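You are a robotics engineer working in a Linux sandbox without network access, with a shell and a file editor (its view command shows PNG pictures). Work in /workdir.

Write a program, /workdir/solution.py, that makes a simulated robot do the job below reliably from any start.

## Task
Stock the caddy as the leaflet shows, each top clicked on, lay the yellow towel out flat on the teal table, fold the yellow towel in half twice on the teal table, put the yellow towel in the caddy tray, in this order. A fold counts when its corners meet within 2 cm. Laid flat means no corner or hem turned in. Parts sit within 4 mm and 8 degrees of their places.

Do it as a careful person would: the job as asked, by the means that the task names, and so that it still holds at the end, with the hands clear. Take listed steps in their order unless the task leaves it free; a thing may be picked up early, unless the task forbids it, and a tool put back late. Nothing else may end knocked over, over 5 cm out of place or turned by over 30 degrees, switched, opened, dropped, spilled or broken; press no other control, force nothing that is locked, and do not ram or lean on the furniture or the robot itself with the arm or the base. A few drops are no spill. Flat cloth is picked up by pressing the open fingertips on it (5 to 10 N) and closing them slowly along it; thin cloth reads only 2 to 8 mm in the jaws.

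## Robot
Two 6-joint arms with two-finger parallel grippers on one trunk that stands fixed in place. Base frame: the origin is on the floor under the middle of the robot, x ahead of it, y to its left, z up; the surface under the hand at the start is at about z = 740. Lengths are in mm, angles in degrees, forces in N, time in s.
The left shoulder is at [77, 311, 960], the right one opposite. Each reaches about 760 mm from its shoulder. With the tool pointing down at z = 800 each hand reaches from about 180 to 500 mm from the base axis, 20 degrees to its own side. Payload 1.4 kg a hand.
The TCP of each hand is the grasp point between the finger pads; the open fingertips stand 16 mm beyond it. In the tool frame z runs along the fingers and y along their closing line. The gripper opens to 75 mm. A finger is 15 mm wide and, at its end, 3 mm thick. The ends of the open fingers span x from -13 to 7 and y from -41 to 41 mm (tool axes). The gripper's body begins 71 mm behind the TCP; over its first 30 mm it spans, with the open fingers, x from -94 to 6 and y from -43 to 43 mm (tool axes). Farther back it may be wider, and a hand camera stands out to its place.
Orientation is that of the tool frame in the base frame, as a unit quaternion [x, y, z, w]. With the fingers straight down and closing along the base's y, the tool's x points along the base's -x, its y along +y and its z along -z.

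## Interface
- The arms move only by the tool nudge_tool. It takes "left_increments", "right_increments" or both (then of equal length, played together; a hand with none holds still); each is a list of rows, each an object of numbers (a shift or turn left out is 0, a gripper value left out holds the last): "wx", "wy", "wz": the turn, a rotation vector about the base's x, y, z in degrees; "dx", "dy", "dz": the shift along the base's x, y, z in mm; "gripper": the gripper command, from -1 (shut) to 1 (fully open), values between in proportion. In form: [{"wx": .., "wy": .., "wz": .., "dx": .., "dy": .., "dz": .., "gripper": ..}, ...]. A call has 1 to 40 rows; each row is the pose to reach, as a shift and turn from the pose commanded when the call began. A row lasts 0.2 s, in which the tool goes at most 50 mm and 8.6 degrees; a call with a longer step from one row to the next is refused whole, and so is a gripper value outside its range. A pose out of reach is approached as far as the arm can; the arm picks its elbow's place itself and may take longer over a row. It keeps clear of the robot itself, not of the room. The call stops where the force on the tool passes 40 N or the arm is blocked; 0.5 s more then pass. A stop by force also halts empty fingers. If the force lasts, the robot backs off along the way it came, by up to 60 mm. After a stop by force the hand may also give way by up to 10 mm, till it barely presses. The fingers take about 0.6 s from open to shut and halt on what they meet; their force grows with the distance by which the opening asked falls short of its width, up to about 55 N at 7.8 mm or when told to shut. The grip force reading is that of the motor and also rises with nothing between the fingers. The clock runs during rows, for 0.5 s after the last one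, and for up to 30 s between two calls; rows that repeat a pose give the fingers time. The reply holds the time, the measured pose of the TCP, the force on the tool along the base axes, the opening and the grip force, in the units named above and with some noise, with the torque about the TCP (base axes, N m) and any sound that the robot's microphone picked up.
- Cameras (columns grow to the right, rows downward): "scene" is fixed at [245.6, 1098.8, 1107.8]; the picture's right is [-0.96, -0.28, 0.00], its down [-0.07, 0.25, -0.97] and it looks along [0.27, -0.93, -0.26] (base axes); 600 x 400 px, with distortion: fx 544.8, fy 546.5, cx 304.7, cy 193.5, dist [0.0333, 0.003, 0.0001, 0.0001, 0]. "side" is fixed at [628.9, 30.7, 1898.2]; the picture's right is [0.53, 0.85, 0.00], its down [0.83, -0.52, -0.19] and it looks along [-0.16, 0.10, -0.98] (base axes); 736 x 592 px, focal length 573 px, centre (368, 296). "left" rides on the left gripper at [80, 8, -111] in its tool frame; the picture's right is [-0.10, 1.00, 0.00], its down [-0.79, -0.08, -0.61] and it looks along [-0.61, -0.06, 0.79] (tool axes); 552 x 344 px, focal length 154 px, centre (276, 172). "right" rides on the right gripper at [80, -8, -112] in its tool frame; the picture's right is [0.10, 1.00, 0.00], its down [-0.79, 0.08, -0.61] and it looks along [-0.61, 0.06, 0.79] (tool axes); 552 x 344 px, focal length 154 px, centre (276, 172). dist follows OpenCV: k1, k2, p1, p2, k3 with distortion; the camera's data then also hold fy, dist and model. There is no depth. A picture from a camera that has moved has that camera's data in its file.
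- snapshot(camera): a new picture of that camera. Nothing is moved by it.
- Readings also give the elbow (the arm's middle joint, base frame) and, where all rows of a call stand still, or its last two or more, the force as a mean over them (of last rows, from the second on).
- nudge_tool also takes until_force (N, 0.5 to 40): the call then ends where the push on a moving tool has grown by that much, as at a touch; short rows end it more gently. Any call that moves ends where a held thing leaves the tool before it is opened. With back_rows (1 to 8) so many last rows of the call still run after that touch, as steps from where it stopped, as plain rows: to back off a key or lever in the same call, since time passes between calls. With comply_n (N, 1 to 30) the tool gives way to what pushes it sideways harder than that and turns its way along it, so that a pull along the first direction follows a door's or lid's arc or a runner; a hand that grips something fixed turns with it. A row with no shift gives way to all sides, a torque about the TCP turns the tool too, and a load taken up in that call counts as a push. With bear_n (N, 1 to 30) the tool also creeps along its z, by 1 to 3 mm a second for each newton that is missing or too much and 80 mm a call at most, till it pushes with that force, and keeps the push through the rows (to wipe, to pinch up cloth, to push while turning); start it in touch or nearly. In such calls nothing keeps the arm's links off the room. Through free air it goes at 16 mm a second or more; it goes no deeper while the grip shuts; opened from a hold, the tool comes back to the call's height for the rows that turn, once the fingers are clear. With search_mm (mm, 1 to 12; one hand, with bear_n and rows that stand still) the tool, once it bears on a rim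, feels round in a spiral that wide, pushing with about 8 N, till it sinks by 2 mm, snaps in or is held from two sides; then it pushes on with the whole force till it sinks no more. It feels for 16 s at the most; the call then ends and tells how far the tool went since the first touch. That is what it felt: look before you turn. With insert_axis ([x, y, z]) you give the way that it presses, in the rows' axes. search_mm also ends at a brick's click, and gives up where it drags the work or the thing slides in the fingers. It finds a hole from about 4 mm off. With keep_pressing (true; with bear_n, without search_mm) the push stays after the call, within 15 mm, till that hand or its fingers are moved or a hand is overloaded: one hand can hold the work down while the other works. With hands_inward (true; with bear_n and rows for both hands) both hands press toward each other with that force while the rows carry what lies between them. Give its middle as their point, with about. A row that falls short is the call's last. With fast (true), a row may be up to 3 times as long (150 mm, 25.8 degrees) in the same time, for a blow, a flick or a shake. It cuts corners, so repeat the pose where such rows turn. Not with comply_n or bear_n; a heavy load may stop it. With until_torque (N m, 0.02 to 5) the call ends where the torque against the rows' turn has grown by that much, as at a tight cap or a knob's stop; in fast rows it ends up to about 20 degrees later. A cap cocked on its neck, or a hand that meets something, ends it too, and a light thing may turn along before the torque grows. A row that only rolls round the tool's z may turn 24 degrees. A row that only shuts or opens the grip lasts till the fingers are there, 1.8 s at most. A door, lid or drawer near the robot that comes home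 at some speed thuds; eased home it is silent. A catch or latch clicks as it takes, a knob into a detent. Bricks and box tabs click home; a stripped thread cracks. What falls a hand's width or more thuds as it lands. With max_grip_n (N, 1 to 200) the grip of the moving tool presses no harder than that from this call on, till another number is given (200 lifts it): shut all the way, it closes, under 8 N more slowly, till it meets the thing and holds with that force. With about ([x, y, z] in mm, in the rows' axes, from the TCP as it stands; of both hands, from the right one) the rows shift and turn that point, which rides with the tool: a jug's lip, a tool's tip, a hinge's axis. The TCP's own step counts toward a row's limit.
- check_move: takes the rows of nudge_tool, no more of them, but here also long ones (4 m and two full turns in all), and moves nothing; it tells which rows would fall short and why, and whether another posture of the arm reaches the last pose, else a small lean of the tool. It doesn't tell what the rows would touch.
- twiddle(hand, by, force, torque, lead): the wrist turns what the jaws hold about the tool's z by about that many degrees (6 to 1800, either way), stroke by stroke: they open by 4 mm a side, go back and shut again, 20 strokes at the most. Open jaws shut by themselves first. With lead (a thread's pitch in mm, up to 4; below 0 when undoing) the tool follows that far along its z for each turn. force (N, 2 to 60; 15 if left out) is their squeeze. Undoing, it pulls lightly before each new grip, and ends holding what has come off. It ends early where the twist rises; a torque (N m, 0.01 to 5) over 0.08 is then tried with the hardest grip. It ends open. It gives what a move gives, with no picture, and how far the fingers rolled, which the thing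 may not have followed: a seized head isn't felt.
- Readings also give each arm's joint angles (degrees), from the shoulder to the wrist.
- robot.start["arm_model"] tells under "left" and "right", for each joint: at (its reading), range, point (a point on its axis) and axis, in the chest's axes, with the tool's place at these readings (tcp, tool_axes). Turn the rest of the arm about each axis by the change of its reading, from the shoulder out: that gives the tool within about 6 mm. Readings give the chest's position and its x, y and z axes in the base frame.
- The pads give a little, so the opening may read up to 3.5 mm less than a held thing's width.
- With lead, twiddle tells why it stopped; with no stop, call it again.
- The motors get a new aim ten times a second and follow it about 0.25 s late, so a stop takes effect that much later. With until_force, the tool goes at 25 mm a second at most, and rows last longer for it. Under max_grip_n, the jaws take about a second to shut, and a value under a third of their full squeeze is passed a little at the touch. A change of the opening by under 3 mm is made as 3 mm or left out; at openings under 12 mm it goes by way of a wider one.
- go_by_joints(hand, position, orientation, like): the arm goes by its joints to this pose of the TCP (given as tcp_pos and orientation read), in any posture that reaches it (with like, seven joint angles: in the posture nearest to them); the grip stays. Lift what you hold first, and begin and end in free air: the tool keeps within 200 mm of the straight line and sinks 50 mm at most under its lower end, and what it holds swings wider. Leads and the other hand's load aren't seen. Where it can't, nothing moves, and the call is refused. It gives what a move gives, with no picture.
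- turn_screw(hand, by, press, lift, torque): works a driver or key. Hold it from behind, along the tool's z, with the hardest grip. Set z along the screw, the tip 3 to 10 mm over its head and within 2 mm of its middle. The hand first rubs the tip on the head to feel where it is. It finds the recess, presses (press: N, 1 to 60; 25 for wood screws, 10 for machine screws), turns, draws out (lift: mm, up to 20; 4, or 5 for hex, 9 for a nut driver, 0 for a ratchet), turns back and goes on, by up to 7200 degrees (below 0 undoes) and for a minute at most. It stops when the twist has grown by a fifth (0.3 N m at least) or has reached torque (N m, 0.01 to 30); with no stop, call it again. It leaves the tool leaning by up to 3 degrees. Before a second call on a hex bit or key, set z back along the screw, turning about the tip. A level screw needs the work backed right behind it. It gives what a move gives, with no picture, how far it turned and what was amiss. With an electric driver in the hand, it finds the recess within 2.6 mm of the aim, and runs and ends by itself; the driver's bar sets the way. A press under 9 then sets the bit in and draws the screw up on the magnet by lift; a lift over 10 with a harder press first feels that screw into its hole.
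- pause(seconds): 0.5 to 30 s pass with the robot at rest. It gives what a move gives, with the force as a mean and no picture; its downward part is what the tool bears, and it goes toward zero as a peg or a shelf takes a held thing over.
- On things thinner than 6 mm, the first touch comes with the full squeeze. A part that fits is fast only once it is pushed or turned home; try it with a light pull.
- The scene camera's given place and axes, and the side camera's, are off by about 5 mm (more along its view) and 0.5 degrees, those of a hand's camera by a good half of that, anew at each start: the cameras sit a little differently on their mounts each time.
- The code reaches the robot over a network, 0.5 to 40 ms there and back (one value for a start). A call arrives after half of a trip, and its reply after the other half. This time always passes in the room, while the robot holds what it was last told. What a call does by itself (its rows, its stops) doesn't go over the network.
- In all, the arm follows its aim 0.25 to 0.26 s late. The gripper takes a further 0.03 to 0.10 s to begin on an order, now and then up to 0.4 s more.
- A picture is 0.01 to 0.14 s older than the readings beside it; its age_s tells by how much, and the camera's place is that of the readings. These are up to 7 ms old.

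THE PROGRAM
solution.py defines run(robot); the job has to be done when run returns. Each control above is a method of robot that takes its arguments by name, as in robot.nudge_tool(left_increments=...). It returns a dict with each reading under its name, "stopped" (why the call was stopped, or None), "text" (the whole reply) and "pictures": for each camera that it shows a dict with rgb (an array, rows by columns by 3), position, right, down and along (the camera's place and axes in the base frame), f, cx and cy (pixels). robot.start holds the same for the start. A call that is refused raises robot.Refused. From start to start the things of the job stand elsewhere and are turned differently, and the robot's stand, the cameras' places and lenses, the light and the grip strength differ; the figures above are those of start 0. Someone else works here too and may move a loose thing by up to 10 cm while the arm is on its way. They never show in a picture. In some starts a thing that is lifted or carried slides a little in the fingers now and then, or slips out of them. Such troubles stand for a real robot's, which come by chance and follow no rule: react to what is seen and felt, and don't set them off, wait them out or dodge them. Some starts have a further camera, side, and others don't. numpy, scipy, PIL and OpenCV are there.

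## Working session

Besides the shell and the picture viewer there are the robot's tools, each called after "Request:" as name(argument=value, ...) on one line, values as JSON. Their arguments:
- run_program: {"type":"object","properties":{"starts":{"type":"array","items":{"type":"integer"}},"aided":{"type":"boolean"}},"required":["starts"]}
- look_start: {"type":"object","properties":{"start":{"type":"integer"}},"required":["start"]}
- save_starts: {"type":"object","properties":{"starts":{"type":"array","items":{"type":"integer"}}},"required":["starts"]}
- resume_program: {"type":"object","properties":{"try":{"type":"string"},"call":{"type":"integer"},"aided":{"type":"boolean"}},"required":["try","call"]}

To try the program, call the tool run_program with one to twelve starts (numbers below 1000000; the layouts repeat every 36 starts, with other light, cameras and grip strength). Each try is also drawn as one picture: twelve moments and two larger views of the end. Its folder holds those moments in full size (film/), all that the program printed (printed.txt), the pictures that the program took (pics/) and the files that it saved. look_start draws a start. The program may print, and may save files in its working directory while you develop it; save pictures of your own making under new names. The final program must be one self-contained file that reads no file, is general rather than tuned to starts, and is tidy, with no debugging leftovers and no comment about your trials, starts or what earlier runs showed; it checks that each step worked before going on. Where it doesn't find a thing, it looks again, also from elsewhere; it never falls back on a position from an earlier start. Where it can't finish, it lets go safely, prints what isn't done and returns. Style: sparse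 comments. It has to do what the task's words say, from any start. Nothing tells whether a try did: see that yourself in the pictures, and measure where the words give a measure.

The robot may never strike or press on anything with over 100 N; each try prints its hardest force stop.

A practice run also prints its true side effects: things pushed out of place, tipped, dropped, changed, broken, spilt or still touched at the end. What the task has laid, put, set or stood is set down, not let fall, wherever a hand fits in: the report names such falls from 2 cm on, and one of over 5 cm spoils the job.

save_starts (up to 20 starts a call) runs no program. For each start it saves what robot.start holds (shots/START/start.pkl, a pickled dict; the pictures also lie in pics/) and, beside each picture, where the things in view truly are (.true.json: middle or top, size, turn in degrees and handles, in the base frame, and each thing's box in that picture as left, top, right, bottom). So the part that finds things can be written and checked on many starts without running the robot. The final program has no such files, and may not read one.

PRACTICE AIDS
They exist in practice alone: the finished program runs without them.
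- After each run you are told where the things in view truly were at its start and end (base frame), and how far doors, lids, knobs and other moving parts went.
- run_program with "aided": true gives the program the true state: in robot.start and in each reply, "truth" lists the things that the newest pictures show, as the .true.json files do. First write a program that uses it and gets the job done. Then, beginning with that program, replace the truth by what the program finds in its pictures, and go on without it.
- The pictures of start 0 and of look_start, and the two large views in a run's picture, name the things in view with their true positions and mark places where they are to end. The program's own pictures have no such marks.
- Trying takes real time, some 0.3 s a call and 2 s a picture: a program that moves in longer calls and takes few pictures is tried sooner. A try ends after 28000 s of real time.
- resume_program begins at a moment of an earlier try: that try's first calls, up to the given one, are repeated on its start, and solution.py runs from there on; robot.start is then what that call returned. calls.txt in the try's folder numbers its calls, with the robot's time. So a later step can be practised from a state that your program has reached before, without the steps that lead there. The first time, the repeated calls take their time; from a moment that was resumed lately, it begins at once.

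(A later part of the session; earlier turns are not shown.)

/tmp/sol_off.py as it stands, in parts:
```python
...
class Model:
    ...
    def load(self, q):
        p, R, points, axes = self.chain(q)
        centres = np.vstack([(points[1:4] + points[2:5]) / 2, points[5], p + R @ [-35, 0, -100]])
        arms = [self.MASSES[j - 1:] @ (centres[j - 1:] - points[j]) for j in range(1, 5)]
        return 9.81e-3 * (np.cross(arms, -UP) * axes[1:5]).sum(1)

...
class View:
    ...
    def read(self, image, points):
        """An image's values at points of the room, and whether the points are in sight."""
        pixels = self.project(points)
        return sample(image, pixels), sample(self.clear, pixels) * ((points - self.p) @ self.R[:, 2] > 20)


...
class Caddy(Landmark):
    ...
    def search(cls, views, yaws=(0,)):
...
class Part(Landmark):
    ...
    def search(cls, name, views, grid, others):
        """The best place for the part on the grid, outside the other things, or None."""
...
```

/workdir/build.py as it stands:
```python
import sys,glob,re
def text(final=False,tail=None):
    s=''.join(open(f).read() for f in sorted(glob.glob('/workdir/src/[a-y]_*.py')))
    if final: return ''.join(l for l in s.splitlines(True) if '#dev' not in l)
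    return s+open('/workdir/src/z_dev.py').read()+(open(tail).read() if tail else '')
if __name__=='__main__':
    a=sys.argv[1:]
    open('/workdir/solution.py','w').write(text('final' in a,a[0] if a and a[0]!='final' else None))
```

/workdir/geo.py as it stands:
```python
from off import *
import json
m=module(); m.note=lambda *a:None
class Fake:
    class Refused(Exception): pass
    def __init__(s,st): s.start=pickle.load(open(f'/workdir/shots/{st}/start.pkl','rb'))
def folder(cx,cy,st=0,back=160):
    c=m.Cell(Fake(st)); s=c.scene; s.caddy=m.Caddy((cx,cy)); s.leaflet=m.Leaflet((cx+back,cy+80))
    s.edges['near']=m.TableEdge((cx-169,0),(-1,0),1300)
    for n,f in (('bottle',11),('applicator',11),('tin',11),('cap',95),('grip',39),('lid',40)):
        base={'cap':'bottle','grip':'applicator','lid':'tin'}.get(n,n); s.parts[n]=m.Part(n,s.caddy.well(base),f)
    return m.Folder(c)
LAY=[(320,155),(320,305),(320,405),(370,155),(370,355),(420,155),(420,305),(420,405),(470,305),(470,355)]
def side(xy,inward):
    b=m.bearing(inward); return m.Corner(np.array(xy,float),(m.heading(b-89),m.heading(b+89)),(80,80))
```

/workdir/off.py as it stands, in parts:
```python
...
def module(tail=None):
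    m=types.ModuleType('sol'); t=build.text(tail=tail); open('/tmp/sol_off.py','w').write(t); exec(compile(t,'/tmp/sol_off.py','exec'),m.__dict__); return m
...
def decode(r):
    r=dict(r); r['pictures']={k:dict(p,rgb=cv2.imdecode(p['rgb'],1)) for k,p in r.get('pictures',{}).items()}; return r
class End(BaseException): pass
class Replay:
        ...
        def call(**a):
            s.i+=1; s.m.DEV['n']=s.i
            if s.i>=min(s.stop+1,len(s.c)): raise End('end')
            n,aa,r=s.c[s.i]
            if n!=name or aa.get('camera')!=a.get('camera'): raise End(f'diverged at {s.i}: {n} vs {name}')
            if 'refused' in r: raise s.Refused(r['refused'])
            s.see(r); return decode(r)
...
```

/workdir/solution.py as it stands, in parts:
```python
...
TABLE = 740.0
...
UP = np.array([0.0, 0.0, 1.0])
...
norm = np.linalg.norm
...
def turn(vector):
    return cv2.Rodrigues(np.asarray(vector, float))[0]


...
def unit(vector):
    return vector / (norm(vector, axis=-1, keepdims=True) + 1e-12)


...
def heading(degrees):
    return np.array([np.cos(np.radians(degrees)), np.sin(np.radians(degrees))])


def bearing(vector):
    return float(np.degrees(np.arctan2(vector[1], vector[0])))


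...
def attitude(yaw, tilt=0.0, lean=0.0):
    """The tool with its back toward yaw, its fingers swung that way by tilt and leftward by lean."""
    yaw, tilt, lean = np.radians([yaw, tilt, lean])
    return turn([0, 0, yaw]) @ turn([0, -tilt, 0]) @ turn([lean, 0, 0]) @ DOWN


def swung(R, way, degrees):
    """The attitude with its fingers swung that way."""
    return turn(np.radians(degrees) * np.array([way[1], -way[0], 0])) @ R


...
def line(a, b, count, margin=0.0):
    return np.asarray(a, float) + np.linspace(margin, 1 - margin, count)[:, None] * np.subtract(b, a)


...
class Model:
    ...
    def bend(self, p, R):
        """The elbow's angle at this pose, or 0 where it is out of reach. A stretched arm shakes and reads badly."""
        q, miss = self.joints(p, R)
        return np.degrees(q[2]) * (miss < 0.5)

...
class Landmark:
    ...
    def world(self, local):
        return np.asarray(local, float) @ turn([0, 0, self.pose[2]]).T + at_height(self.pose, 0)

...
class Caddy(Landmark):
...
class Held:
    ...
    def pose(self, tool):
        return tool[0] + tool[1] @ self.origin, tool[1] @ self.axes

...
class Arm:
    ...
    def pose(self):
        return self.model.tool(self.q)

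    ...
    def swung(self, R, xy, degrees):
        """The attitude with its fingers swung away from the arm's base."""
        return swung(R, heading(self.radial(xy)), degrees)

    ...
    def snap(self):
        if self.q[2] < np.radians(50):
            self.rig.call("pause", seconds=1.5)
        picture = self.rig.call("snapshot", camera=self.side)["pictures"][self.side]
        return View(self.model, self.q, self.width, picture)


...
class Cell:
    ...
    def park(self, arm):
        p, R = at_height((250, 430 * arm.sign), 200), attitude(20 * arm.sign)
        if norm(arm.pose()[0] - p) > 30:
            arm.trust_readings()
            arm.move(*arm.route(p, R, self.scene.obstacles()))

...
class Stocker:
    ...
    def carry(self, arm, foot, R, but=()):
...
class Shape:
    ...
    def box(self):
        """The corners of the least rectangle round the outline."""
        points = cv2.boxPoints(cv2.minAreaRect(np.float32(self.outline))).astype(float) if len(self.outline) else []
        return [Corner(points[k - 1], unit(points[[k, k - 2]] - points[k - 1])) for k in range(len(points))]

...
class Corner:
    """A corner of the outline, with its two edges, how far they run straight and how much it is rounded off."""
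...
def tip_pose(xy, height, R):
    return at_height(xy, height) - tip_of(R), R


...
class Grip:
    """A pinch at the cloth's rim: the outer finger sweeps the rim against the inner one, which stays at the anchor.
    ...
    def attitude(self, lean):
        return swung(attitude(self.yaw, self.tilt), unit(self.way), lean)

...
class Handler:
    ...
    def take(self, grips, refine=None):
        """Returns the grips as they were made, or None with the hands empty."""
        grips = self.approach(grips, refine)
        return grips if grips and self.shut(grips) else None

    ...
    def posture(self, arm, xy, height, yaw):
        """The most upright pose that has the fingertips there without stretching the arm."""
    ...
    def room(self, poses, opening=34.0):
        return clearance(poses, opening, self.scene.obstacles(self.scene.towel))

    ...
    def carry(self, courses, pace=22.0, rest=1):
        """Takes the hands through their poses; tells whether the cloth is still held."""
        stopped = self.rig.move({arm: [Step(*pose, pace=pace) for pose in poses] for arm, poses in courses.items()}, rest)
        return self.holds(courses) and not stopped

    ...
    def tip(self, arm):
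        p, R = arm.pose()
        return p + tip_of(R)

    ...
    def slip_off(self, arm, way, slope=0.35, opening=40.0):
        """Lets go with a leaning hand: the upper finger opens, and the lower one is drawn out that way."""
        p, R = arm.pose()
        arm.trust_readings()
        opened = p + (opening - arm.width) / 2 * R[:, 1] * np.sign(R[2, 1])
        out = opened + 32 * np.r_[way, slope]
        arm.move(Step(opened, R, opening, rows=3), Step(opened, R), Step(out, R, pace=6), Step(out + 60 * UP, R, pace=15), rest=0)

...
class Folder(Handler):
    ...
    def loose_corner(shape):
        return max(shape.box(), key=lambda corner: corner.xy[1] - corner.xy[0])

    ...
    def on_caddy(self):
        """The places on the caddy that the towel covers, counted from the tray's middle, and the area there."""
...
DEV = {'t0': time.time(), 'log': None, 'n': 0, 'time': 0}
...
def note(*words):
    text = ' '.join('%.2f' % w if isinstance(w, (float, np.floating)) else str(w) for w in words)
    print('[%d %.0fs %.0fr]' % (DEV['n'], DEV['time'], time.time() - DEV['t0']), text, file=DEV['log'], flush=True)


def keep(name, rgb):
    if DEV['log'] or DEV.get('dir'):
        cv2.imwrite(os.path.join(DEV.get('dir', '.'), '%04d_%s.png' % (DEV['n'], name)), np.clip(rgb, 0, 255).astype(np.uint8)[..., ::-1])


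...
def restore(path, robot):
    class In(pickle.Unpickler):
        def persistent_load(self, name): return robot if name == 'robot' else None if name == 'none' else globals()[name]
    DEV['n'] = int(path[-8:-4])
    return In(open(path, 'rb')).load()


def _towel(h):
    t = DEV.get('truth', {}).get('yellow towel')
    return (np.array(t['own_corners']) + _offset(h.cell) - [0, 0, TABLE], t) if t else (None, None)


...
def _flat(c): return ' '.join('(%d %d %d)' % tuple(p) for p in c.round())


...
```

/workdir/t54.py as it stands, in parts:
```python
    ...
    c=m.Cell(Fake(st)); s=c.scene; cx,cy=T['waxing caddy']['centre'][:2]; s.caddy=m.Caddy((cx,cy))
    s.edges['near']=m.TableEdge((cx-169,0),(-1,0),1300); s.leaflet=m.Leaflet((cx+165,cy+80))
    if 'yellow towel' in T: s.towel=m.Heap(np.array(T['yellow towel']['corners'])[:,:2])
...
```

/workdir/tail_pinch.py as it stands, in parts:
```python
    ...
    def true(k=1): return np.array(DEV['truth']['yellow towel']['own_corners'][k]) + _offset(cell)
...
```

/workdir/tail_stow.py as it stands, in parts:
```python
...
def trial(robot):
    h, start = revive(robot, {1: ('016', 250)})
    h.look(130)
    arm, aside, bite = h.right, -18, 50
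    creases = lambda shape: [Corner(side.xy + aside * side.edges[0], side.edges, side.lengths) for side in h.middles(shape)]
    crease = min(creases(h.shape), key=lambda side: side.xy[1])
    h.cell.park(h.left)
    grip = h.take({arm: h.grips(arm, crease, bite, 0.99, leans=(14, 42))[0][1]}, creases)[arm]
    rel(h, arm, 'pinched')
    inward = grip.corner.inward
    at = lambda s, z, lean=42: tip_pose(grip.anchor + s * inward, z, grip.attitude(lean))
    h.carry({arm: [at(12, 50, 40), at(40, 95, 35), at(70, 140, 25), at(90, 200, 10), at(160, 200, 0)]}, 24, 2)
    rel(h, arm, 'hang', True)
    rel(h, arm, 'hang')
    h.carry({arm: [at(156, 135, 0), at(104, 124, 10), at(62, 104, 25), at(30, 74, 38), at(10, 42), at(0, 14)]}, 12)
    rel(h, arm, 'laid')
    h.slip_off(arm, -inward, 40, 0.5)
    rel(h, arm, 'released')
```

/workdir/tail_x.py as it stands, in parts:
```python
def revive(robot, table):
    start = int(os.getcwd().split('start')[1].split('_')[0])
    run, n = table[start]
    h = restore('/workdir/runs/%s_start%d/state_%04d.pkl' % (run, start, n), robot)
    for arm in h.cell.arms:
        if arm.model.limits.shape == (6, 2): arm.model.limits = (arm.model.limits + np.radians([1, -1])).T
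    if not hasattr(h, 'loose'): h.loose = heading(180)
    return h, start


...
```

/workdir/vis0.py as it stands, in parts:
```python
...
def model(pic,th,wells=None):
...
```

```bash
cd /workdir; python3 - <<'EOF'
import json,glob
for st in (13,20,17,7):
    T={}
    for f in glob.glob(f'shots/{st}/pics/*.true.json'):
        j=json.load(open(f))
        for t in (j if isinstance(j,list) else j.get('things',[])): T[t['name']]=t
    print(st,{k:(v.get('centre'),v.get('turn',v.get('yaw'))) for k,v in T.items() if k not in('wax tin','wax applicator','polish bottle','wax tin lid','polish cap','applicator grip')})
EOF
cat layout.txt | head -8; grep -h "survey caddy" runs/*/notes.txt | wc -l; ls cache | head -5
```

```text
13 {'yellow towel': ([349.0, -399.0, 760.0], None), 'teal table': (None, -90.0), 'caddy tray': (None, -90.0), 'waxing caddy': ([320.0, 205.0, 755.0], -90.0), 'leaflet': ([606.0, 338.0, 873.0], -83.0)}
20 {'yellow towel': ([371.0, -170.0, 762.0], None), 'teal table': (None, -90.0), 'caddy tray': (None, -90.0), 'waxing caddy': ([320.0, 405.0, 755.0], -90.0), 'leaflet': ([610.0, 482.0, 873.0], -100.0)}
17 {'yellow towel': ([395.0, -421.0, 761.0], None), 'teal table': (None, -90.0), 'caddy tray': (None, -90.0), 'waxing caddy': ([370.0, 205.0, 755.0], -90.0)}
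7 {'yellow towel': ([475.0, -224.0, 761.0], None), 'teal table': (None, -90.0), 'caddy tray': (None, -90.0), 'waxing caddy': ([370.0, 355.0, 755.0], -90.0)}
0 ['scene', 'right', 'left', 'side'] L [264.5, 458.0, 963.1] R [345.6, -190.1, 963.7] [-0.2, -0.0, 960.0]
     wax tin [382.0, 108.0, 760.0] [52.0, 52.0, 40.0] 0.0 0 
     wax applicator [652.0, 172.0, 759.0] [48.0, 48.0, 38.0] -18.0 0 
     polish bottle [520.0, 111.0, 789.0] [40.0, 40.0, 98.0] -108.0 0 
     wax tin lid [603.0, -18.0, 746.0] [59.0, 59.0, 13.0] 128.0 0 
     polish cap [366.0, -45.0, 750.0] [23.0, 23.0, 20.0] -174.0 0 
     applicator grip [449.0, 77.0, 754.0] [30.0, 30.0, 28.0] 172.0 0 
     yellow towel [484.0, -262.0, 760.0] None None  0.36
76
007_start15.pkl
007_start2.pkl
007_start20.pkl
007_start24.pkl
007_start28.pkl
```

```bash
cd /workdir; python3 - <<'EOF'
import json,glob,re,pickle,numpy as np
L={}
for st in range(36):
    T={}
    for f in glob.glob(f'shots/{st}/pics/*.true.json'):
        j=json.load(open(f))
        for t in (j if isinstance(j,list) else j.get('things',[])): T[t['name']]=t
    if 'leaflet' in T:
        t=T['leaflet']; yaw=np.radians([v for k,v in t.items() if 'turn' in k or 'yaw' in k][0]+90)
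        L[st]=(t['centre'][0]-96.5*np.cos(yaw),t['centre'][1]-96.5*np.sin(yaw),yaw)
for f in glob.glob('runs/*/notes.txt'):
    st=int(f.split('start')[1].split('/')[0].split('_')[0])%36
    mm=re.search(r'survey caddy.*leaflet \[(.*?)\]',open(f).read())
    if mm and st not in L: L[st]=tuple(map(float,mm[1].split()))
print(len(L),sorted(set(range(36))-set(L))); pickle.dump(L,open('leaflets.pkl','wb'))
EOF
sed -i "s/s.leaflet=m.Leaflet((cx+165,cy+80))/l=pickle.load(open('leaflets.pkl','rb')).get(st,(cx+260,cy+80,0)); s.leaflet=m.Leaflet(l[:2],l[2])/" t54.py
(timeout 550 python3 t54.py 0 0 0 > /tmp/o0.txt 2>&1 &  timeout 550 python3 t54.py 0 0 1 > /tmp/o1.txt 2>&1; wait); cat /tmp/o0.txt /tmp/o1.txt | grep -E "FAIL|relay.*relay.*relay|miss" | cut -c1-200
(timeout 550 python3 t54.py 1 100 0 > /tmp/o0.txt 2>&1 &  timeout 550 python3 t54.py 2 100 1 > /tmp/o1.txt 2>&1; wait); echo moved; cat /tmp/o0.txt /tmp/o1.txt | grep -E "FAIL" | cut -c1-200
```

```text
32 [19, 21, 23, 26]
8 (420.0, 305.0) bot relayr25 t0 cap t10 app relayr38 t10 gri t20 tin t10 lid relayl38 t0
22 (420.0, 155.0) bot t20 cap t20 app relayr25 t20 gri relayr0 t20 tin t10 lid relayr25 t0
moved
28 (470.0, 355.0) bot t20 cap t20 app relayl53 t20 gri t20 tin t28 lid FAIL(the lid is out of reach [722.  23.]) t0
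32 (420.0, 255.0) bot relayl38 t10 cap t10 app t28 gri relayr25 t20 tin t20 lid FAIL(the lid is out of reach [701.  16.]) t0
```

```bash
cd /workdir; cat > tail_s.py <<'EOF'


def revive(robot, table):
    start = int(os.getcwd().split('start')[1].split('_')[0])
    run, n = table[start]
    return restore('/workdir/runs/%s_start%d/state_%04d.pkl' % (run, start, n), robot), start


def rel(h, arm, tag, scene=False):
    keep(tag.replace(' ', ''), h.rig.call('snapshot', camera='scene' if scene else arm.side)['pictures']['scene' if scene else arm.side]['rgb'])
    c, t = _towel(h); tip = h.tip(arm) - [0, 0, TABLE]
    if 'order' not in DEV: DEV['order'] = np.argsort(c[:, 2])
    c = c[DEV['order']]
    note(tag, 'tip', tip.round(), 'w', arm.width, _flat(c - tip), 'spread', max(norm((a - b)[:2]) for a in c for b in c), 'top', t['top_z'] - TABLE)


P = dict(PARAMS)


def trial(robot):
    h, start = revive(robot, {11: ('027', 258), 10: ('027', 262), 7: ('027', 264), 8: ('027', 385)})
    arm = h.left
    rel(h, arm, 'first')

    def spots(shape):
        corner = h.loose_corner(shape)
        along, hem = sorted(corner.edges, key=lambda edge: edge[1])
        inward = heading(bearing(along) + P['yaw'])
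        anchor = corner.xy + P['a'] * hem + P['b'] * along
        rim = anchor - P['b'] / (inward @ along) * inward if P['yaw'] < 30 else anchor - P['b'] * 1.414 * inward
        return [Corner(rim, [heading(bearing(inward) + k) for k in (-89, 89)])], anchor

    (corner,), anchor = spots(h.shape)
    Grip.PRESS = P['press']
    grip = Grip(corner, bearing(corner.inward) + 90, P['tilt'], norm(anchor - corner.xy), P['pile'])
    centre = np.mean([c.xy for c in h.shape.box()], axis=0)
    far = 2 * centre - h.loose_corner(h.shape).xy
    note('bend', arm.model.bend(*grip.pose()), 'opening', grip.opening, 'anchor', grip.anchor, 'centre', centre)
    h.cell.park(h.right)
    grip = h.take({arm: grip}, lambda shape: spots(shape)[0])[arm]
    rel(h, arm, 'pinched')
    lean = np.degrees(np.arcsin(min(P['pile'] / 19, 0.7)))
    lift = [tip_pose(grip.anchor + shift, height, grip.attitude(l))
            for shift, height, l in (((8, -8), 70, lean), ((15, -5), 150, 32), ((15, 40), 230, 30))]
    caddy, spin = h.scene.caddy, P['spin']
    spun = turn(np.radians(spin) * UP)
    end = caddy.world(Caddy.TRAY)[:2] + spun[:2, :2] @ (grip.anchor - centre)
    way, D = spun[:2, :2] @ unit(grip.anchor - far), norm(grip.anchor - far)
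    R = lambda l, tilt: swung(attitude(grip.yaw + spin, tilt), spun[:2, :2] @ unit(grip.way), l)
    land = end - (D + P['short']) * way
    down = [tip_pose(land + x * way, z, R(P['hang'] + t * (P['last'] - P['hang']), P['tilt2'])) for x, z, t in
            [(0, D + 85, 0), (0, D + 18, 0)] + [((D + P['short']) * np.sin(a), max(8 + D * np.cos(a), 24), t) for a, t in zip(np.radians([17, 38, 56, 73, 90]), (.3, .6, .85, 1, 1))]]
    p, F = down[0]
    lift += [h.posture(arm, (x, y), 325, yaw) for x, y, yaw in line([*grip.anchor + [15, 70], grip.yaw], [*p[:2], bearing(F[:, 1]) - 90], 8)]
    note('bends', [int(arm.model.bend(*pose)) for pose in lift + down], h.room(down, 12))
    h.carry({arm: lift + [(p, F)]}, 20, 3)
    rel(h, arm, 'hang', True)
    h.carry({arm: down}, 14)
    rel(h, arm, 'laid')
    h.slip_off(arm, -spun[:2, :2] @ unit(grip.way), P['slope'])
    rel(h, arm, 'released')
    h.on_caddy()
EOF
cat > mk.sh <<'EOF'
#!/bin/bash
# usage: mk.sh tail.py "k=v,..."
sed "s/PARAMS/$2/" $1 > /tmp/tail_now.py && python3 build.py /tmp/tail_now.py && python3 -m py_compile solution.py
EOF
cat > res.sh <<'EOF'
#!/bin/bash
d=$(ls -d runs/* | tail -1); echo $d; grep -vE "\] (agrees|checkpoint|take |taken)" $d/notes.txt | sed -E 's/array|np.float64//g; s/ +/ /g; s/^\[[0-9]+ [0-9]+s //' | cut -c1-200
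EOF
chmod +x mk.sh res.sh; ./mk.sh tail_s.py "a=26,b=50,yaw=0,tilt=22,tilt2=10,pile=12,press=7,spin=0,short=-5,hang=15,last=39,slope=1.0"; python3 - <<'EOF'
from off import *
class Replay: pass
m=module(); h=m.restore('runs/027_start11/state_0258.pkl',Replay()); print(h.scene.caddy.xy,h.scene.leaflet.pose,[c.xy for c in h.shape.box()])
EOF
```

```text
[363.5 306. ] [570. 425.   0.] [array([ 322.9, -125.2]), array([ 308.2, -296. ]), array([ 486.4, -311.3]), array([ 501.1, -140.5])]
```

Request:
resume_program(try="027_start11", call=258, aided=true)

```text
start 11: the program ran to its end; ended at 404 s after 4 calls; force stops 0; side effects: none; picture: runs/028_start11/film.png
truly, at the start (base frame, mm): wax tin middle [380.0, 36.0, 760.0], turned -68.0 degrees; wax applicator middle [275.0, 54.0, 759.0], turned -156.0 degrees; polish bottle middle [531.0, 128.0, 789.0], turned -84.0 degrees; wax tin lid middle [272.0, -104.0, 746.0], turned 14.0 degrees; polish cap middle [586.0, 31.0, 750.0], turned 174.0 degrees; applicator grip middle [445.0, -50.0, 754.0], turned 1.0 degrees; yellow towel middle [365.0, -273.0, 759.0], its own corners [[356.0, -273.0, 742.0], [321.0, -438.0, 743.0], [492.0, -321.0, 743.0], [410.0, -124.0, 743.0]], 40% lying open; teal table top [541.0, 0.0, 740.0], turned -90.0 degrees; caddy tray top [370.0, 340.0, 748.0], turned -90.0 degrees; waxing caddy middle [370.0, 305.0, 755.0], turned -90.0 degrees
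truly, at the end (base frame, mm): wax tin middle [298.0, 193.0, 768.0], turned -83.0 degrees; wax applicator middle [370.0, 192.0, 767.0], turned -110.0 degrees; polish bottle middle [443.0, 193.0, 797.0], turned -80.0 degrees; wax tin lid middle [298.0, 193.0, 784.0], turned 52.0 degrees; polish cap middle [443.0, 193.0, 842.0], turned -174.0 degrees; applicator grip middle [370.0, 192.0, 790.0], turned 25.0 degrees; yellow towel middle [409.0, -215.0, 752.0], its own corners [[342.0, -134.0, 759.0], [335.0, -136.0, 763.0], [333.0, -131.0, 743.0], [347.0, -129.0, 756.0]], 27% lying open; teal table top [541.0, 0.0, 740.0], turned -90.0 degrees; caddy tray top [370.0, 340.0, 748.0], turned -90.0 degrees; waxing caddy middle [370.0, 305.0, 755.0], turned -90.0 degrees
.xy - xy, axis=2) < 110]
             ~~~~~~~~~~~~~~~~^^^
  File "solution.py", line 399, in points
    return np.dstack([self.xy, np.full(self.xy.shape[:2], TABLE + height, np.float32)])
                                       ^^^^^^^^^^^^^
AttributeError: 'NoneType' object has no attribute 'shape'
```

```bash
cd /workdir; sed -i "s/    rel(h, arm, 'first')/    h.look(160); rel(h, arm, 'first')/" tail_s.py; ./mk.sh tail_s.py "a=26,b=50,yaw=0,tilt=22,tilt2=10,pile=12,press=7,spin=0,short=-5,hang=15,last=39,slope=1.0"
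```

```text
(no output)
```

Request:
resume_program(try="027_start11", call=258, aided=true)

```text
start 11: the program ran to its end; ended at 441 s after 23 calls; force stops 0; side effects: none; picture: runs/029_start11/film.png
truly, at the start (base frame, mm): wax tin middle [380.0, 36.0, 760.0], turned -68.0 degrees; wax applicator middle [275.0, 54.0, 759.0], turned -156.0 degrees; polish bottle middle [531.0, 128.0, 789.0], turned -84.0 degrees; wax tin lid middle [272.0, -104.0, 746.0], turned 14.0 degrees; polish cap middle [586.0, 31.0, 750.0], turned 174.0 degrees; applicator grip middle [445.0, -50.0, 754.0], turned 1.0 degrees; yellow towel middle [365.0, -273.0, 759.0], its own corners [[356.0, -273.0, 742.0], [321.0, -438.0, 743.0], [492.0, -321.0, 743.0], [410.0, -124.0, 743.0]], 40% lying open; teal table top [541.0, 0.0, 740.0], turned -90.0 degrees; caddy tray top [370.0, 340.0, 748.0], turned -90.0 degrees; waxing caddy middle [370.0, 305.0, 755.0], turned -90.0 degrees
truly, at the end (base frame, mm): wax tin middle [298.0, 193.0, 768.0], turned -83.0 degrees; wax applicator middle [370.0, 192.0, 767.0], turned -110.0 degrees; polish bottle middle [443.0, 193.0, 797.0], turned -80.0 degrees; wax tin lid middle [298.0, 193.0, 784.0], turned 52.0 degrees; polish cap middle [443.0, 193.0, 842.0], turned -174.0 degrees; applicator grip middle [370.0, 192.0, 790.0], turned 25.0 degrees; yellow towel middle [364.0, 351.0, 767.0], its own corners [[288.0, 411.0, 769.0], [284.0, 414.0, 773.0], [282.0, 409.0, 751.0], [294.0, 419.0, 756.0]], 22% lying open; teal table top [541.0, 0.0, 740.0], turned -90.0 degrees; caddy tray top [370.0, 340.0, 748.0], turned -90.0 degrees; waxing caddy middle [370.0, 305.0, 755.0], turned -90.0 degrees; leaflet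 middle [675.0, 423.0, 873.0], turned -92.0 degrees
```

```bash
cd /workdir; ./res.sh
```

```text
runs/029_start11
13r] shape (336 -133 19) (329 -135 23) (327 -130 3) (341 -128 16) open 0.27 top 38.00 area 0.27 SPREAD 14.14
14r] first tip [377. -94. 180.] w 74.90 (-50 -36 -177) (-36 -34 -164) (-41 -39 -161) (-48 -41 -157) spread 14.14 top 38.00
14r] bend 78.12 opening 58.25 anchor [ 345.8 -176.8] centre [ 409.9 -217.1]
45r] shut [(9.9, ([ 4.8, -1.7, 5.4]), (5.0))]
56r] pinched tip [ 351. -175. 13.] w 9.90 (-12 17 -7) (-4 14 11) (-9 24 25) (-14 22 31) spread 12.81 top 44.00
56r] bends [97, 80, 76, 51, 48, 52, 53, 52, 49, 51, 49, 53, 74, 90, 102, 109, 112, 114] 10.34
107r] hang tip [447. 256. 280.] w 9.60 (-13 18 2) (-3 8 16) (-5 9 34) (-9 6 38) spread 14.14 top 318.00
147r] laid tip [304. 386. 30.] w 9.60 (-12 18 -4) (-1 14 13) (-3 23 27) (-8 23 34) spread 11.70 top 64.00
174r] released tip [302. 403. 121.] w 39.80 (-26 7 -110) (-14 17 -105) (-20 9 -92) (-24 12 -88) spread 15.62 top 55.00
182r] end (282 412 29) (278 415 33) (276 410 11) (288 420 16) open 0.22 top 55.00 area 0.27 SPREAD 15.62
```

```bash
cd /workdir; cat > vs.py <<'EOF'
import cv2,glob,numpy as np,sys
d=sorted(glob.glob('runs/*'))[-1] if len(sys.argv)<2 else 'runs/'+sys.argv[1]
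g=lambda t:cv2.imread(sorted(glob.glob(f'{d}/0*_{t}.png'))[-1])
ims=[cv2.resize(g('hang')[40:300,170:430],(340,340)),cv2.resize(g('laid')[:300,126:426],(340,340)),cv2.resize(g('released')[:300,126:426],(340,340)),cv2.resize(g('end')[80:320,80:320],(340,340))]
cv2.imwrite('v/a.png',np.hstack(ims))
EOF
python3 vs.py
```

```text
(no output)
```

View /workdir/v/a.png

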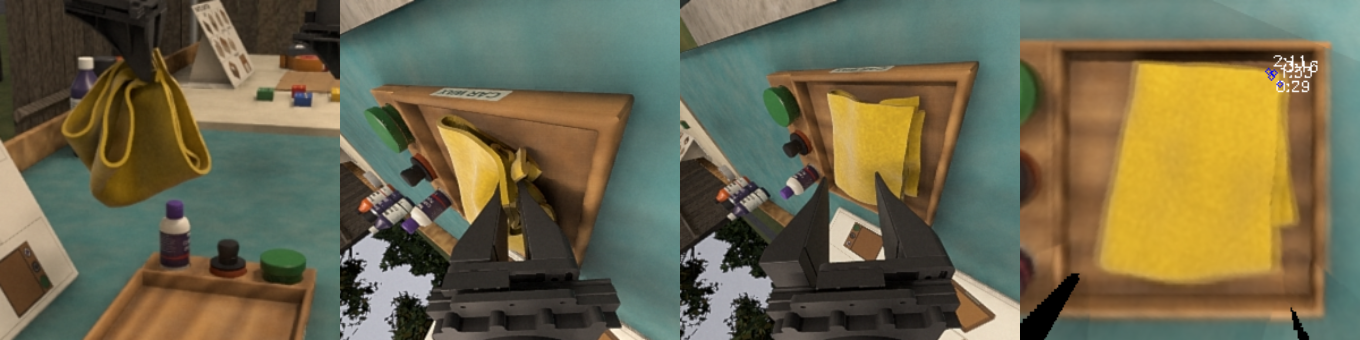

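```bash
cd /workdir; ./mk.sh tail_s.py "a=36,b=50,yaw=0,tilt=10,tilt2=-8,pile=12,press=7,spin=0,short=10,hang=15,last=39,slope=1.0"
```

```text
(no output)
```

Request:
resume_program(try="027_start11", call=258, aided=true)

```text
start 11: the program ran to its end; ended at 443 s after 24 calls; force stops 0; side effects: none; picture: runs/030_start11/film.png
truly, at the start (base frame, mm): wax tin middle [380.0, 36.0, 760.0], turned -68.0 degrees; wax applicator middle [275.0, 54.0, 759.0], turned -156.0 degrees; polish bottle middle [531.0, 128.0, 789.0], turned -84.0 degrees; wax tin lid middle [272.0, -104.0, 746.0], turned 14.0 degrees; polish cap middle [586.0, 31.0, 750.0], turned 174.0 degrees; applicator grip middle [445.0, -50.0, 754.0], turned 1.0 degrees; yellow towel middle [365.0, -273.0, 759.0], its own corners [[356.0, -273.0, 742.0], [321.0, -438.0, 743.0], [492.0, -321.0, 743.0], [410.0, -124.0, 743.0]], 40% lying open; teal table top [541.0, 0.0, 740.0], turned -90.0 degrees; caddy tray top [370.0, 340.0, 748.0], turned -90.0 degrees; waxing caddy middle [370.0, 305.0, 755.0], turned -90.0 degrees
truly, at the end (base frame, mm): wax tin middle [298.0, 193.0, 768.0], turned -83.0 degrees; wax applicator middle [370.0, 192.0, 767.0], turned -110.0 degrees; polish bottle middle [443.0, 193.0, 797.0], turned -80.0 degrees; wax tin lid middle [298.0, 193.0, 784.0], turned 52.0 degrees; polish cap middle [443.0, 193.0, 842.0], turned -174.0 degrees; applicator grip middle [370.0, 192.0, 790.0], turned 25.0 degrees; yellow towel middle [358.0, 345.0, 768.0], its own corners [[284.0, 407.0, 763.0], [280.0, 410.0, 768.0], [274.0, 401.0, 751.0], [287.0, 411.0, 755.0]], 22% lying open; teal table top [541.0, 0.0, 740.0], turned -90.0 degrees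; caddy tray top [370.0, 340.0, 748.0], turned -90.0 degrees; waxing caddy middle [370.0, 305.0, 755.0], turned -90.0 degrees; leaflet middle [675.0, 423.0, 873.0], turned -92.0 degrees
```

```bash
cd /workdir; ./res.sh; python3 vs.py
```

```text
runs/030_start11
11r] shape (336 -133 19) (329 -135 23) (327 -130 3) (341 -128 16) open 0.27 top 38.00 area 0.27 SPREAD 14.14
12r] first tip [376. -94. 181.] w 74.90 (-49 -36 -178) (-35 -34 -165) (-40 -39 -162) (-47 -41 -158) spread 14.14 top 38.00
12r] bend 59.27 opening 58.25 anchor [ 355.8 -177.1] centre [ 409.5 -217. ]
42r] shut [(10.2, ([4.1, 0. , 5.1]), (4.2))]
52r] pinched tip [ 360. -175. 13.] w 10.20 (-24 19 -6) (-14 23 2) (-19 27 22) (-23 24 34) spread 10.77 top 47.00
52r] bends [81, 61, 55, 56, 52, 55, 49, 48, 53, 55, 54, 0, 0, 68, 85, 93, 96, 98] 10.34
102r] hang tip [455. 245. 270.] w 9.80 (-24 20 -3) (-16 18 8) (-22 14 28) (-26 9 38) spread 13.45 top 308.00
134r] laid tip [314. 384. 29.] w 9.80 (-28 22 -4) (-21 22 7) (-21 26 28) (-23 27 39) spread 8.06 top 68.00
153r] released tip [313. 402. 121.] w 39.70 (-46 0 -110) (-33 10 -106) (-36 6 -98) (-40 9 -93) spread 16.40 top 56.00
159r] end (278 408 23) (274 411 28) (268 402 11) (281 412 15) open 0.22 top 56.00 area 0.27 SPREAD 16.40
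```

View /workdir/v/a.png

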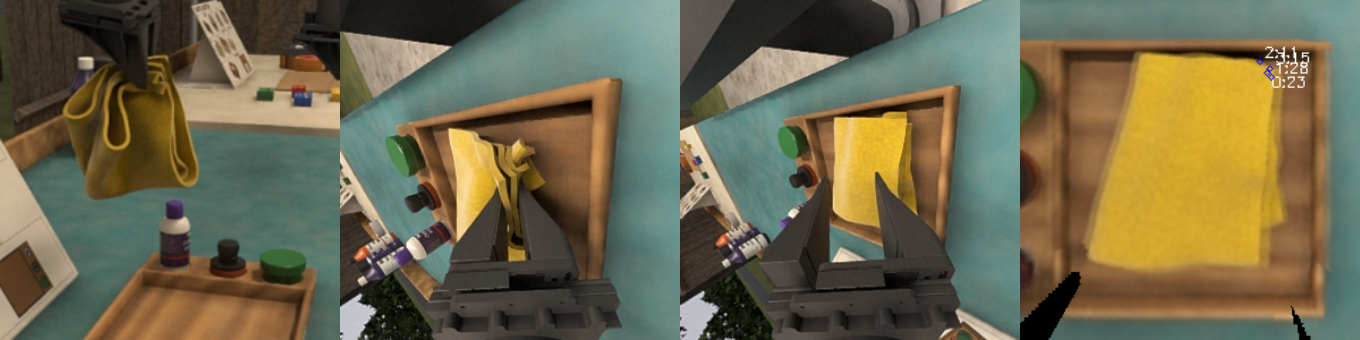

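```bash
cd /workdir; python3 - <<'EOF'
t=open('tail_s.py').read()
t=t.replace("    p, F = down[0]\n","""    if P.get('path'):
        down = [tip_pose(caddy.world(Caddy.TRAY)[:2] + (x, y), z, R(l, tl)) for x, y, z, l, tl in P['path']]
    p, F = down[0]
""")
open('tail_s.py','w').write(t)
EOF
./mk.sh tail_s.py "a=32,b=50,yaw=0,tilt=10,tilt2=-8,pile=12,press=7,spin=0,short=10,hang=15,last=39,slope=1.0,path=[(55,-60,270,5,15),(55,-80,195,5,15),(15,-85,160,5,10),(-35,-85,125,5,5),(-48,-68,103,12,0),(-48,-25,85,25,-5),(-48,15,55,37,-5),(-48,38,24,39,-5)]"
```

```text
(no output)
```

Request:
resume_program(try="027_start11", call=258, aided=true)

```text
start 11: the program ran to its end; ended at 441 s after 23 calls; force stops 0; side effects: none; picture: runs/031_start11/film.png
truly, at the start (base frame, mm): wax tin middle [380.0, 36.0, 760.0], turned -68.0 degrees; wax applicator middle [275.0, 54.0, 759.0], turned -156.0 degrees; polish bottle middle [531.0, 128.0, 789.0], turned -84.0 degrees; wax tin lid middle [272.0, -104.0, 746.0], turned 14.0 degrees; polish cap middle [586.0, 31.0, 750.0], turned 174.0 degrees; applicator grip middle [445.0, -50.0, 754.0], turned 1.0 degrees; yellow towel middle [365.0, -273.0, 759.0], its own corners [[356.0, -273.0, 742.0], [321.0, -438.0, 743.0], [492.0, -321.0, 743.0], [410.0, -124.0, 743.0]], 40% lying open; teal table top [541.0, 0.0, 740.0], turned -90.0 degrees; caddy tray top [370.0, 340.0, 748.0], turned -90.0 degrees; waxing caddy middle [370.0, 305.0, 755.0], turned -90.0 degrees
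truly, at the end (base frame, mm): wax tin middle [298.0, 193.0, 768.0], turned -83.0 degrees; wax applicator middle [370.0, 192.0, 767.0], turned -110.0 degrees; polish bottle middle [443.0, 193.0, 797.0], turned -80.0 degrees; wax tin lid middle [298.0, 193.0, 784.0], turned 52.0 degrees; polish cap middle [443.0, 193.0, 842.0], turned -174.0 degrees; applicator grip middle [370.0, 192.0, 790.0], turned 25.0 degrees; yellow towel middle [362.0, 319.0, 766.0], its own corners [[297.0, 410.0, 761.0], [288.0, 406.0, 765.0], [300.0, 395.0, 751.0], [304.0, 417.0, 754.0]], 23% lying open; teal table top [541.0, 0.0, 740.0], turned -90.0 degrees; caddy tray top [370.0, 340.0, 748.0], turned -90.0 degrees; waxing caddy middle [370.0, 305.0, 755.0], turned -90.0 degrees; leaflet middle [675.0, 423.0, 873.0], turned -92.0 degrees
```

```bash
cd /workdir; ./res.sh; python3 vs.py
```

```text
runs/031_start11
13r] shape (336 -133 19) (329 -135 23) (327 -130 3) (341 -128 16) open 0.27 top 38.00 area 0.27 SPREAD 14.14
14r] first tip [377. -93. 180.] w 74.90 (-50 -37 -177) (-36 -35 -164) (-41 -40 -161) (-48 -42 -157) spread 14.14 top 38.00
14r] bend 60.68 opening 58.25 anchor [ 351.7 -176.9] centre [ 409.7 -217.1]
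52r] shut [(8.6, ([1.3, 0.7, 4.9]), (5.8))]
65r] pinched tip [ 356. -175. 12.] w 8.50 (-20 11 2) (-13 17 3) (-14 25 22) (-17 24 29) spread 15.23 top 41.00
65r] bends [83, 63, 57, 49, 48, 55, 51, 53, 59, 56, 56, 76, 95, 106, 119, 121, 113, 104, 100] 10.34
128r] hang tip [418. 280. 264.] w 8.30 (-19 8 2) (-14 10 7) (-18 6 28) (-21 2 32) spread 10.63 top 297.00
173r] laid tip [316. 378. 24.] w 8.30 (-26 13 0) (-19 17 7) (-14 25 25) (-16 24 34) spread 16.97 top 65.00
190r] released tip [318. 399. 121.] w 39.80 (-24 -3 -110) (-20 19 -107) (-27 12 -100) (-36 8 -96) spread 22.36 top 58.00
199r] end (291 411 21) (282 407 25) (294 396 11) (298 418 14) open 0.23 top 58.00 area 0.27 SPREAD 22.36
```

View /workdir/v/a.png

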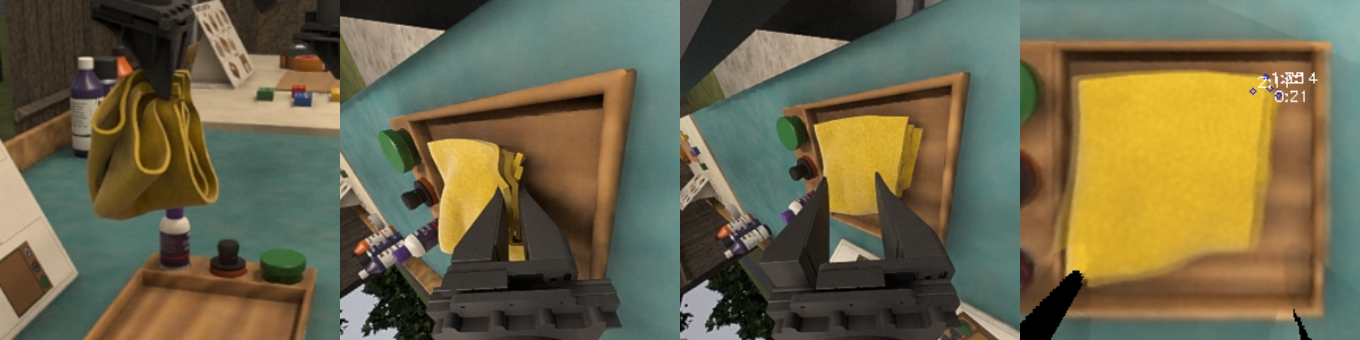

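```bash
cd /workdir; cat > fs.py <<'EOF'
# corner offsets by layer: L1 near-left (bottom), L2 far-left, L3 far-right, L4 near-right (top)
import re,glob,sys,numpy as np
np.set_printoptions(precision=0,suppress=True,linewidth=220)
def pts(l): return np.array([list(map(float,x)) for x in re.findall(r'\((-?\d+) (-?\d+) (-?\d+)\)',l)])
f=lambda v:'%4d%4d'%tuple(np.round(v[:2]))
acc={}
for pat in sys.argv[1:]:
  for run in sorted(glob.glob('runs/'+pat),key=lambda s:(s.split('_')[0],int(s.split('start')[1]))):
    order=None; out=''; last=None
    for l in open(run+'/notes.txt'):
        if re.search(r'\] (shape|end) ',l):
            c=pts(l)
            if len(c)<4: continue
            last=c; op=float(re.search(r'open ([\d.]+)',l)[1])
            if order is None: continue
            c=c[order]
            if stage in('half','aside') and op>0.4:
                out+=' %s L%s R%s |'%(stage,f(c[1]-c[0]),f(c[2]-c[3])); acc.setdefault(stage,[]).append(np.r_[(c[1]-c[0])[:2],(c[2]-c[3])[:2]]); stage='aside'
            elif op<0.4 or '] end' in l:
                tag='end' if '] end' in l else 'qu'; d=c-c[0]; sp=max(np.linalg.norm((a-b)[:2]) for a in c for b in c)
                out+=' %s %s,%s,%s z%d S%3d |'%(tag,f(d[1]),f(d[2]),f(d[3]),c[3,2],sp)
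                if sp<45: acc.setdefault(tag,[]).append(d[1:,:2].ravel())
        if '] over ' in l and "'left'" in l and last is not None:
            near=np.argsort(last[:,0])[:2]; far=np.argsort(last[:,0])[2:]
            near=near[np.argsort(-last[near,1])]; far=far[np.argsort(-last[far,1])]
            order=[near[0],far[0],far[1],near[1]]; stage='half'; out+='\n   ' if out else ''
    print('%-12s'%run[5:].replace('start',''),out)
for k,v in acc.items(): print(k,len(v),'median',np.median(v,0),'std',np.std(v,0))
EOF
python3 fs.py '027_*'
```

```text
027_7         half L   6  -5 R   5   8 | aside L   6  -5 R   6   6 | qu    6  -5,  12   8,   4  -3 z20 S 14 | end  -14  15, -30  16, -30  40 z11 S 50 |
027_8         half L  -3   6 R  -1  11 | aside L  -2   3 R  -3   9 | qu   -4   6,  -1   2,  -1  -1 z22 S  7 | end  -30  15, -34  26, -35  40 z14 S 53 |
027_9         half L   3  -5 R  13  10 | aside L   3  -5 R  11   8 | qu    3  -5,   8   1,   1 -13 z24 S 15 | end   15  29,  30  34,  45  35 z11 S 57 |
027_10        half L  -7  14 R  -9  16 | aside L  -6  13 R -13  17 | qu   -7  14,  -8  15,  -1  16 z26 S 17 | end    8  25,  34  37,  38  37 z11 S 53 |
027_11        half L  17   4 R   4  13 | aside L  17   1 R   4  10 | qu   14   2,   9  -3,   2  -5 z23 S 14 | end   13  31,  30  31,  44  35 z13 S 56 |
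027_13       
027_14        half L -20   6 R  -5  12 | aside L -19   2 R  -7  12 | qu  -19   3, -13  -5, -11  -9 z24 S 19 | end -273  82,-278  98,-286 106 z11 S305 |
027_16       
027_17       
027_20       
027_28        half L -17   6 R -21  14 | aside L -15   6 R -20  14 | qu  -16   7, -13  -5,   2  -9 z26 S 24 | end -261 113,-269 140,-274 133 z11 S304 |
027_33        half L -15   3 R -25  12 | aside L -16   2 R -28   9 | qu  -16   2, -12  -2,  10 -11 z25 S 29 | end -149-148,-150-151,-144-129 z32 S212 |
half 8 median [-5.  5. -3. 12.] std [12.  6. 12.  2.]
aside 8 median [-4.  2. -5. 10.] std [12.  5. 13.  3.]
qu 8 median [-6.  2. -4. -0.  2. -7.] std [11.  6. 10.  7.  6.  9.]
```

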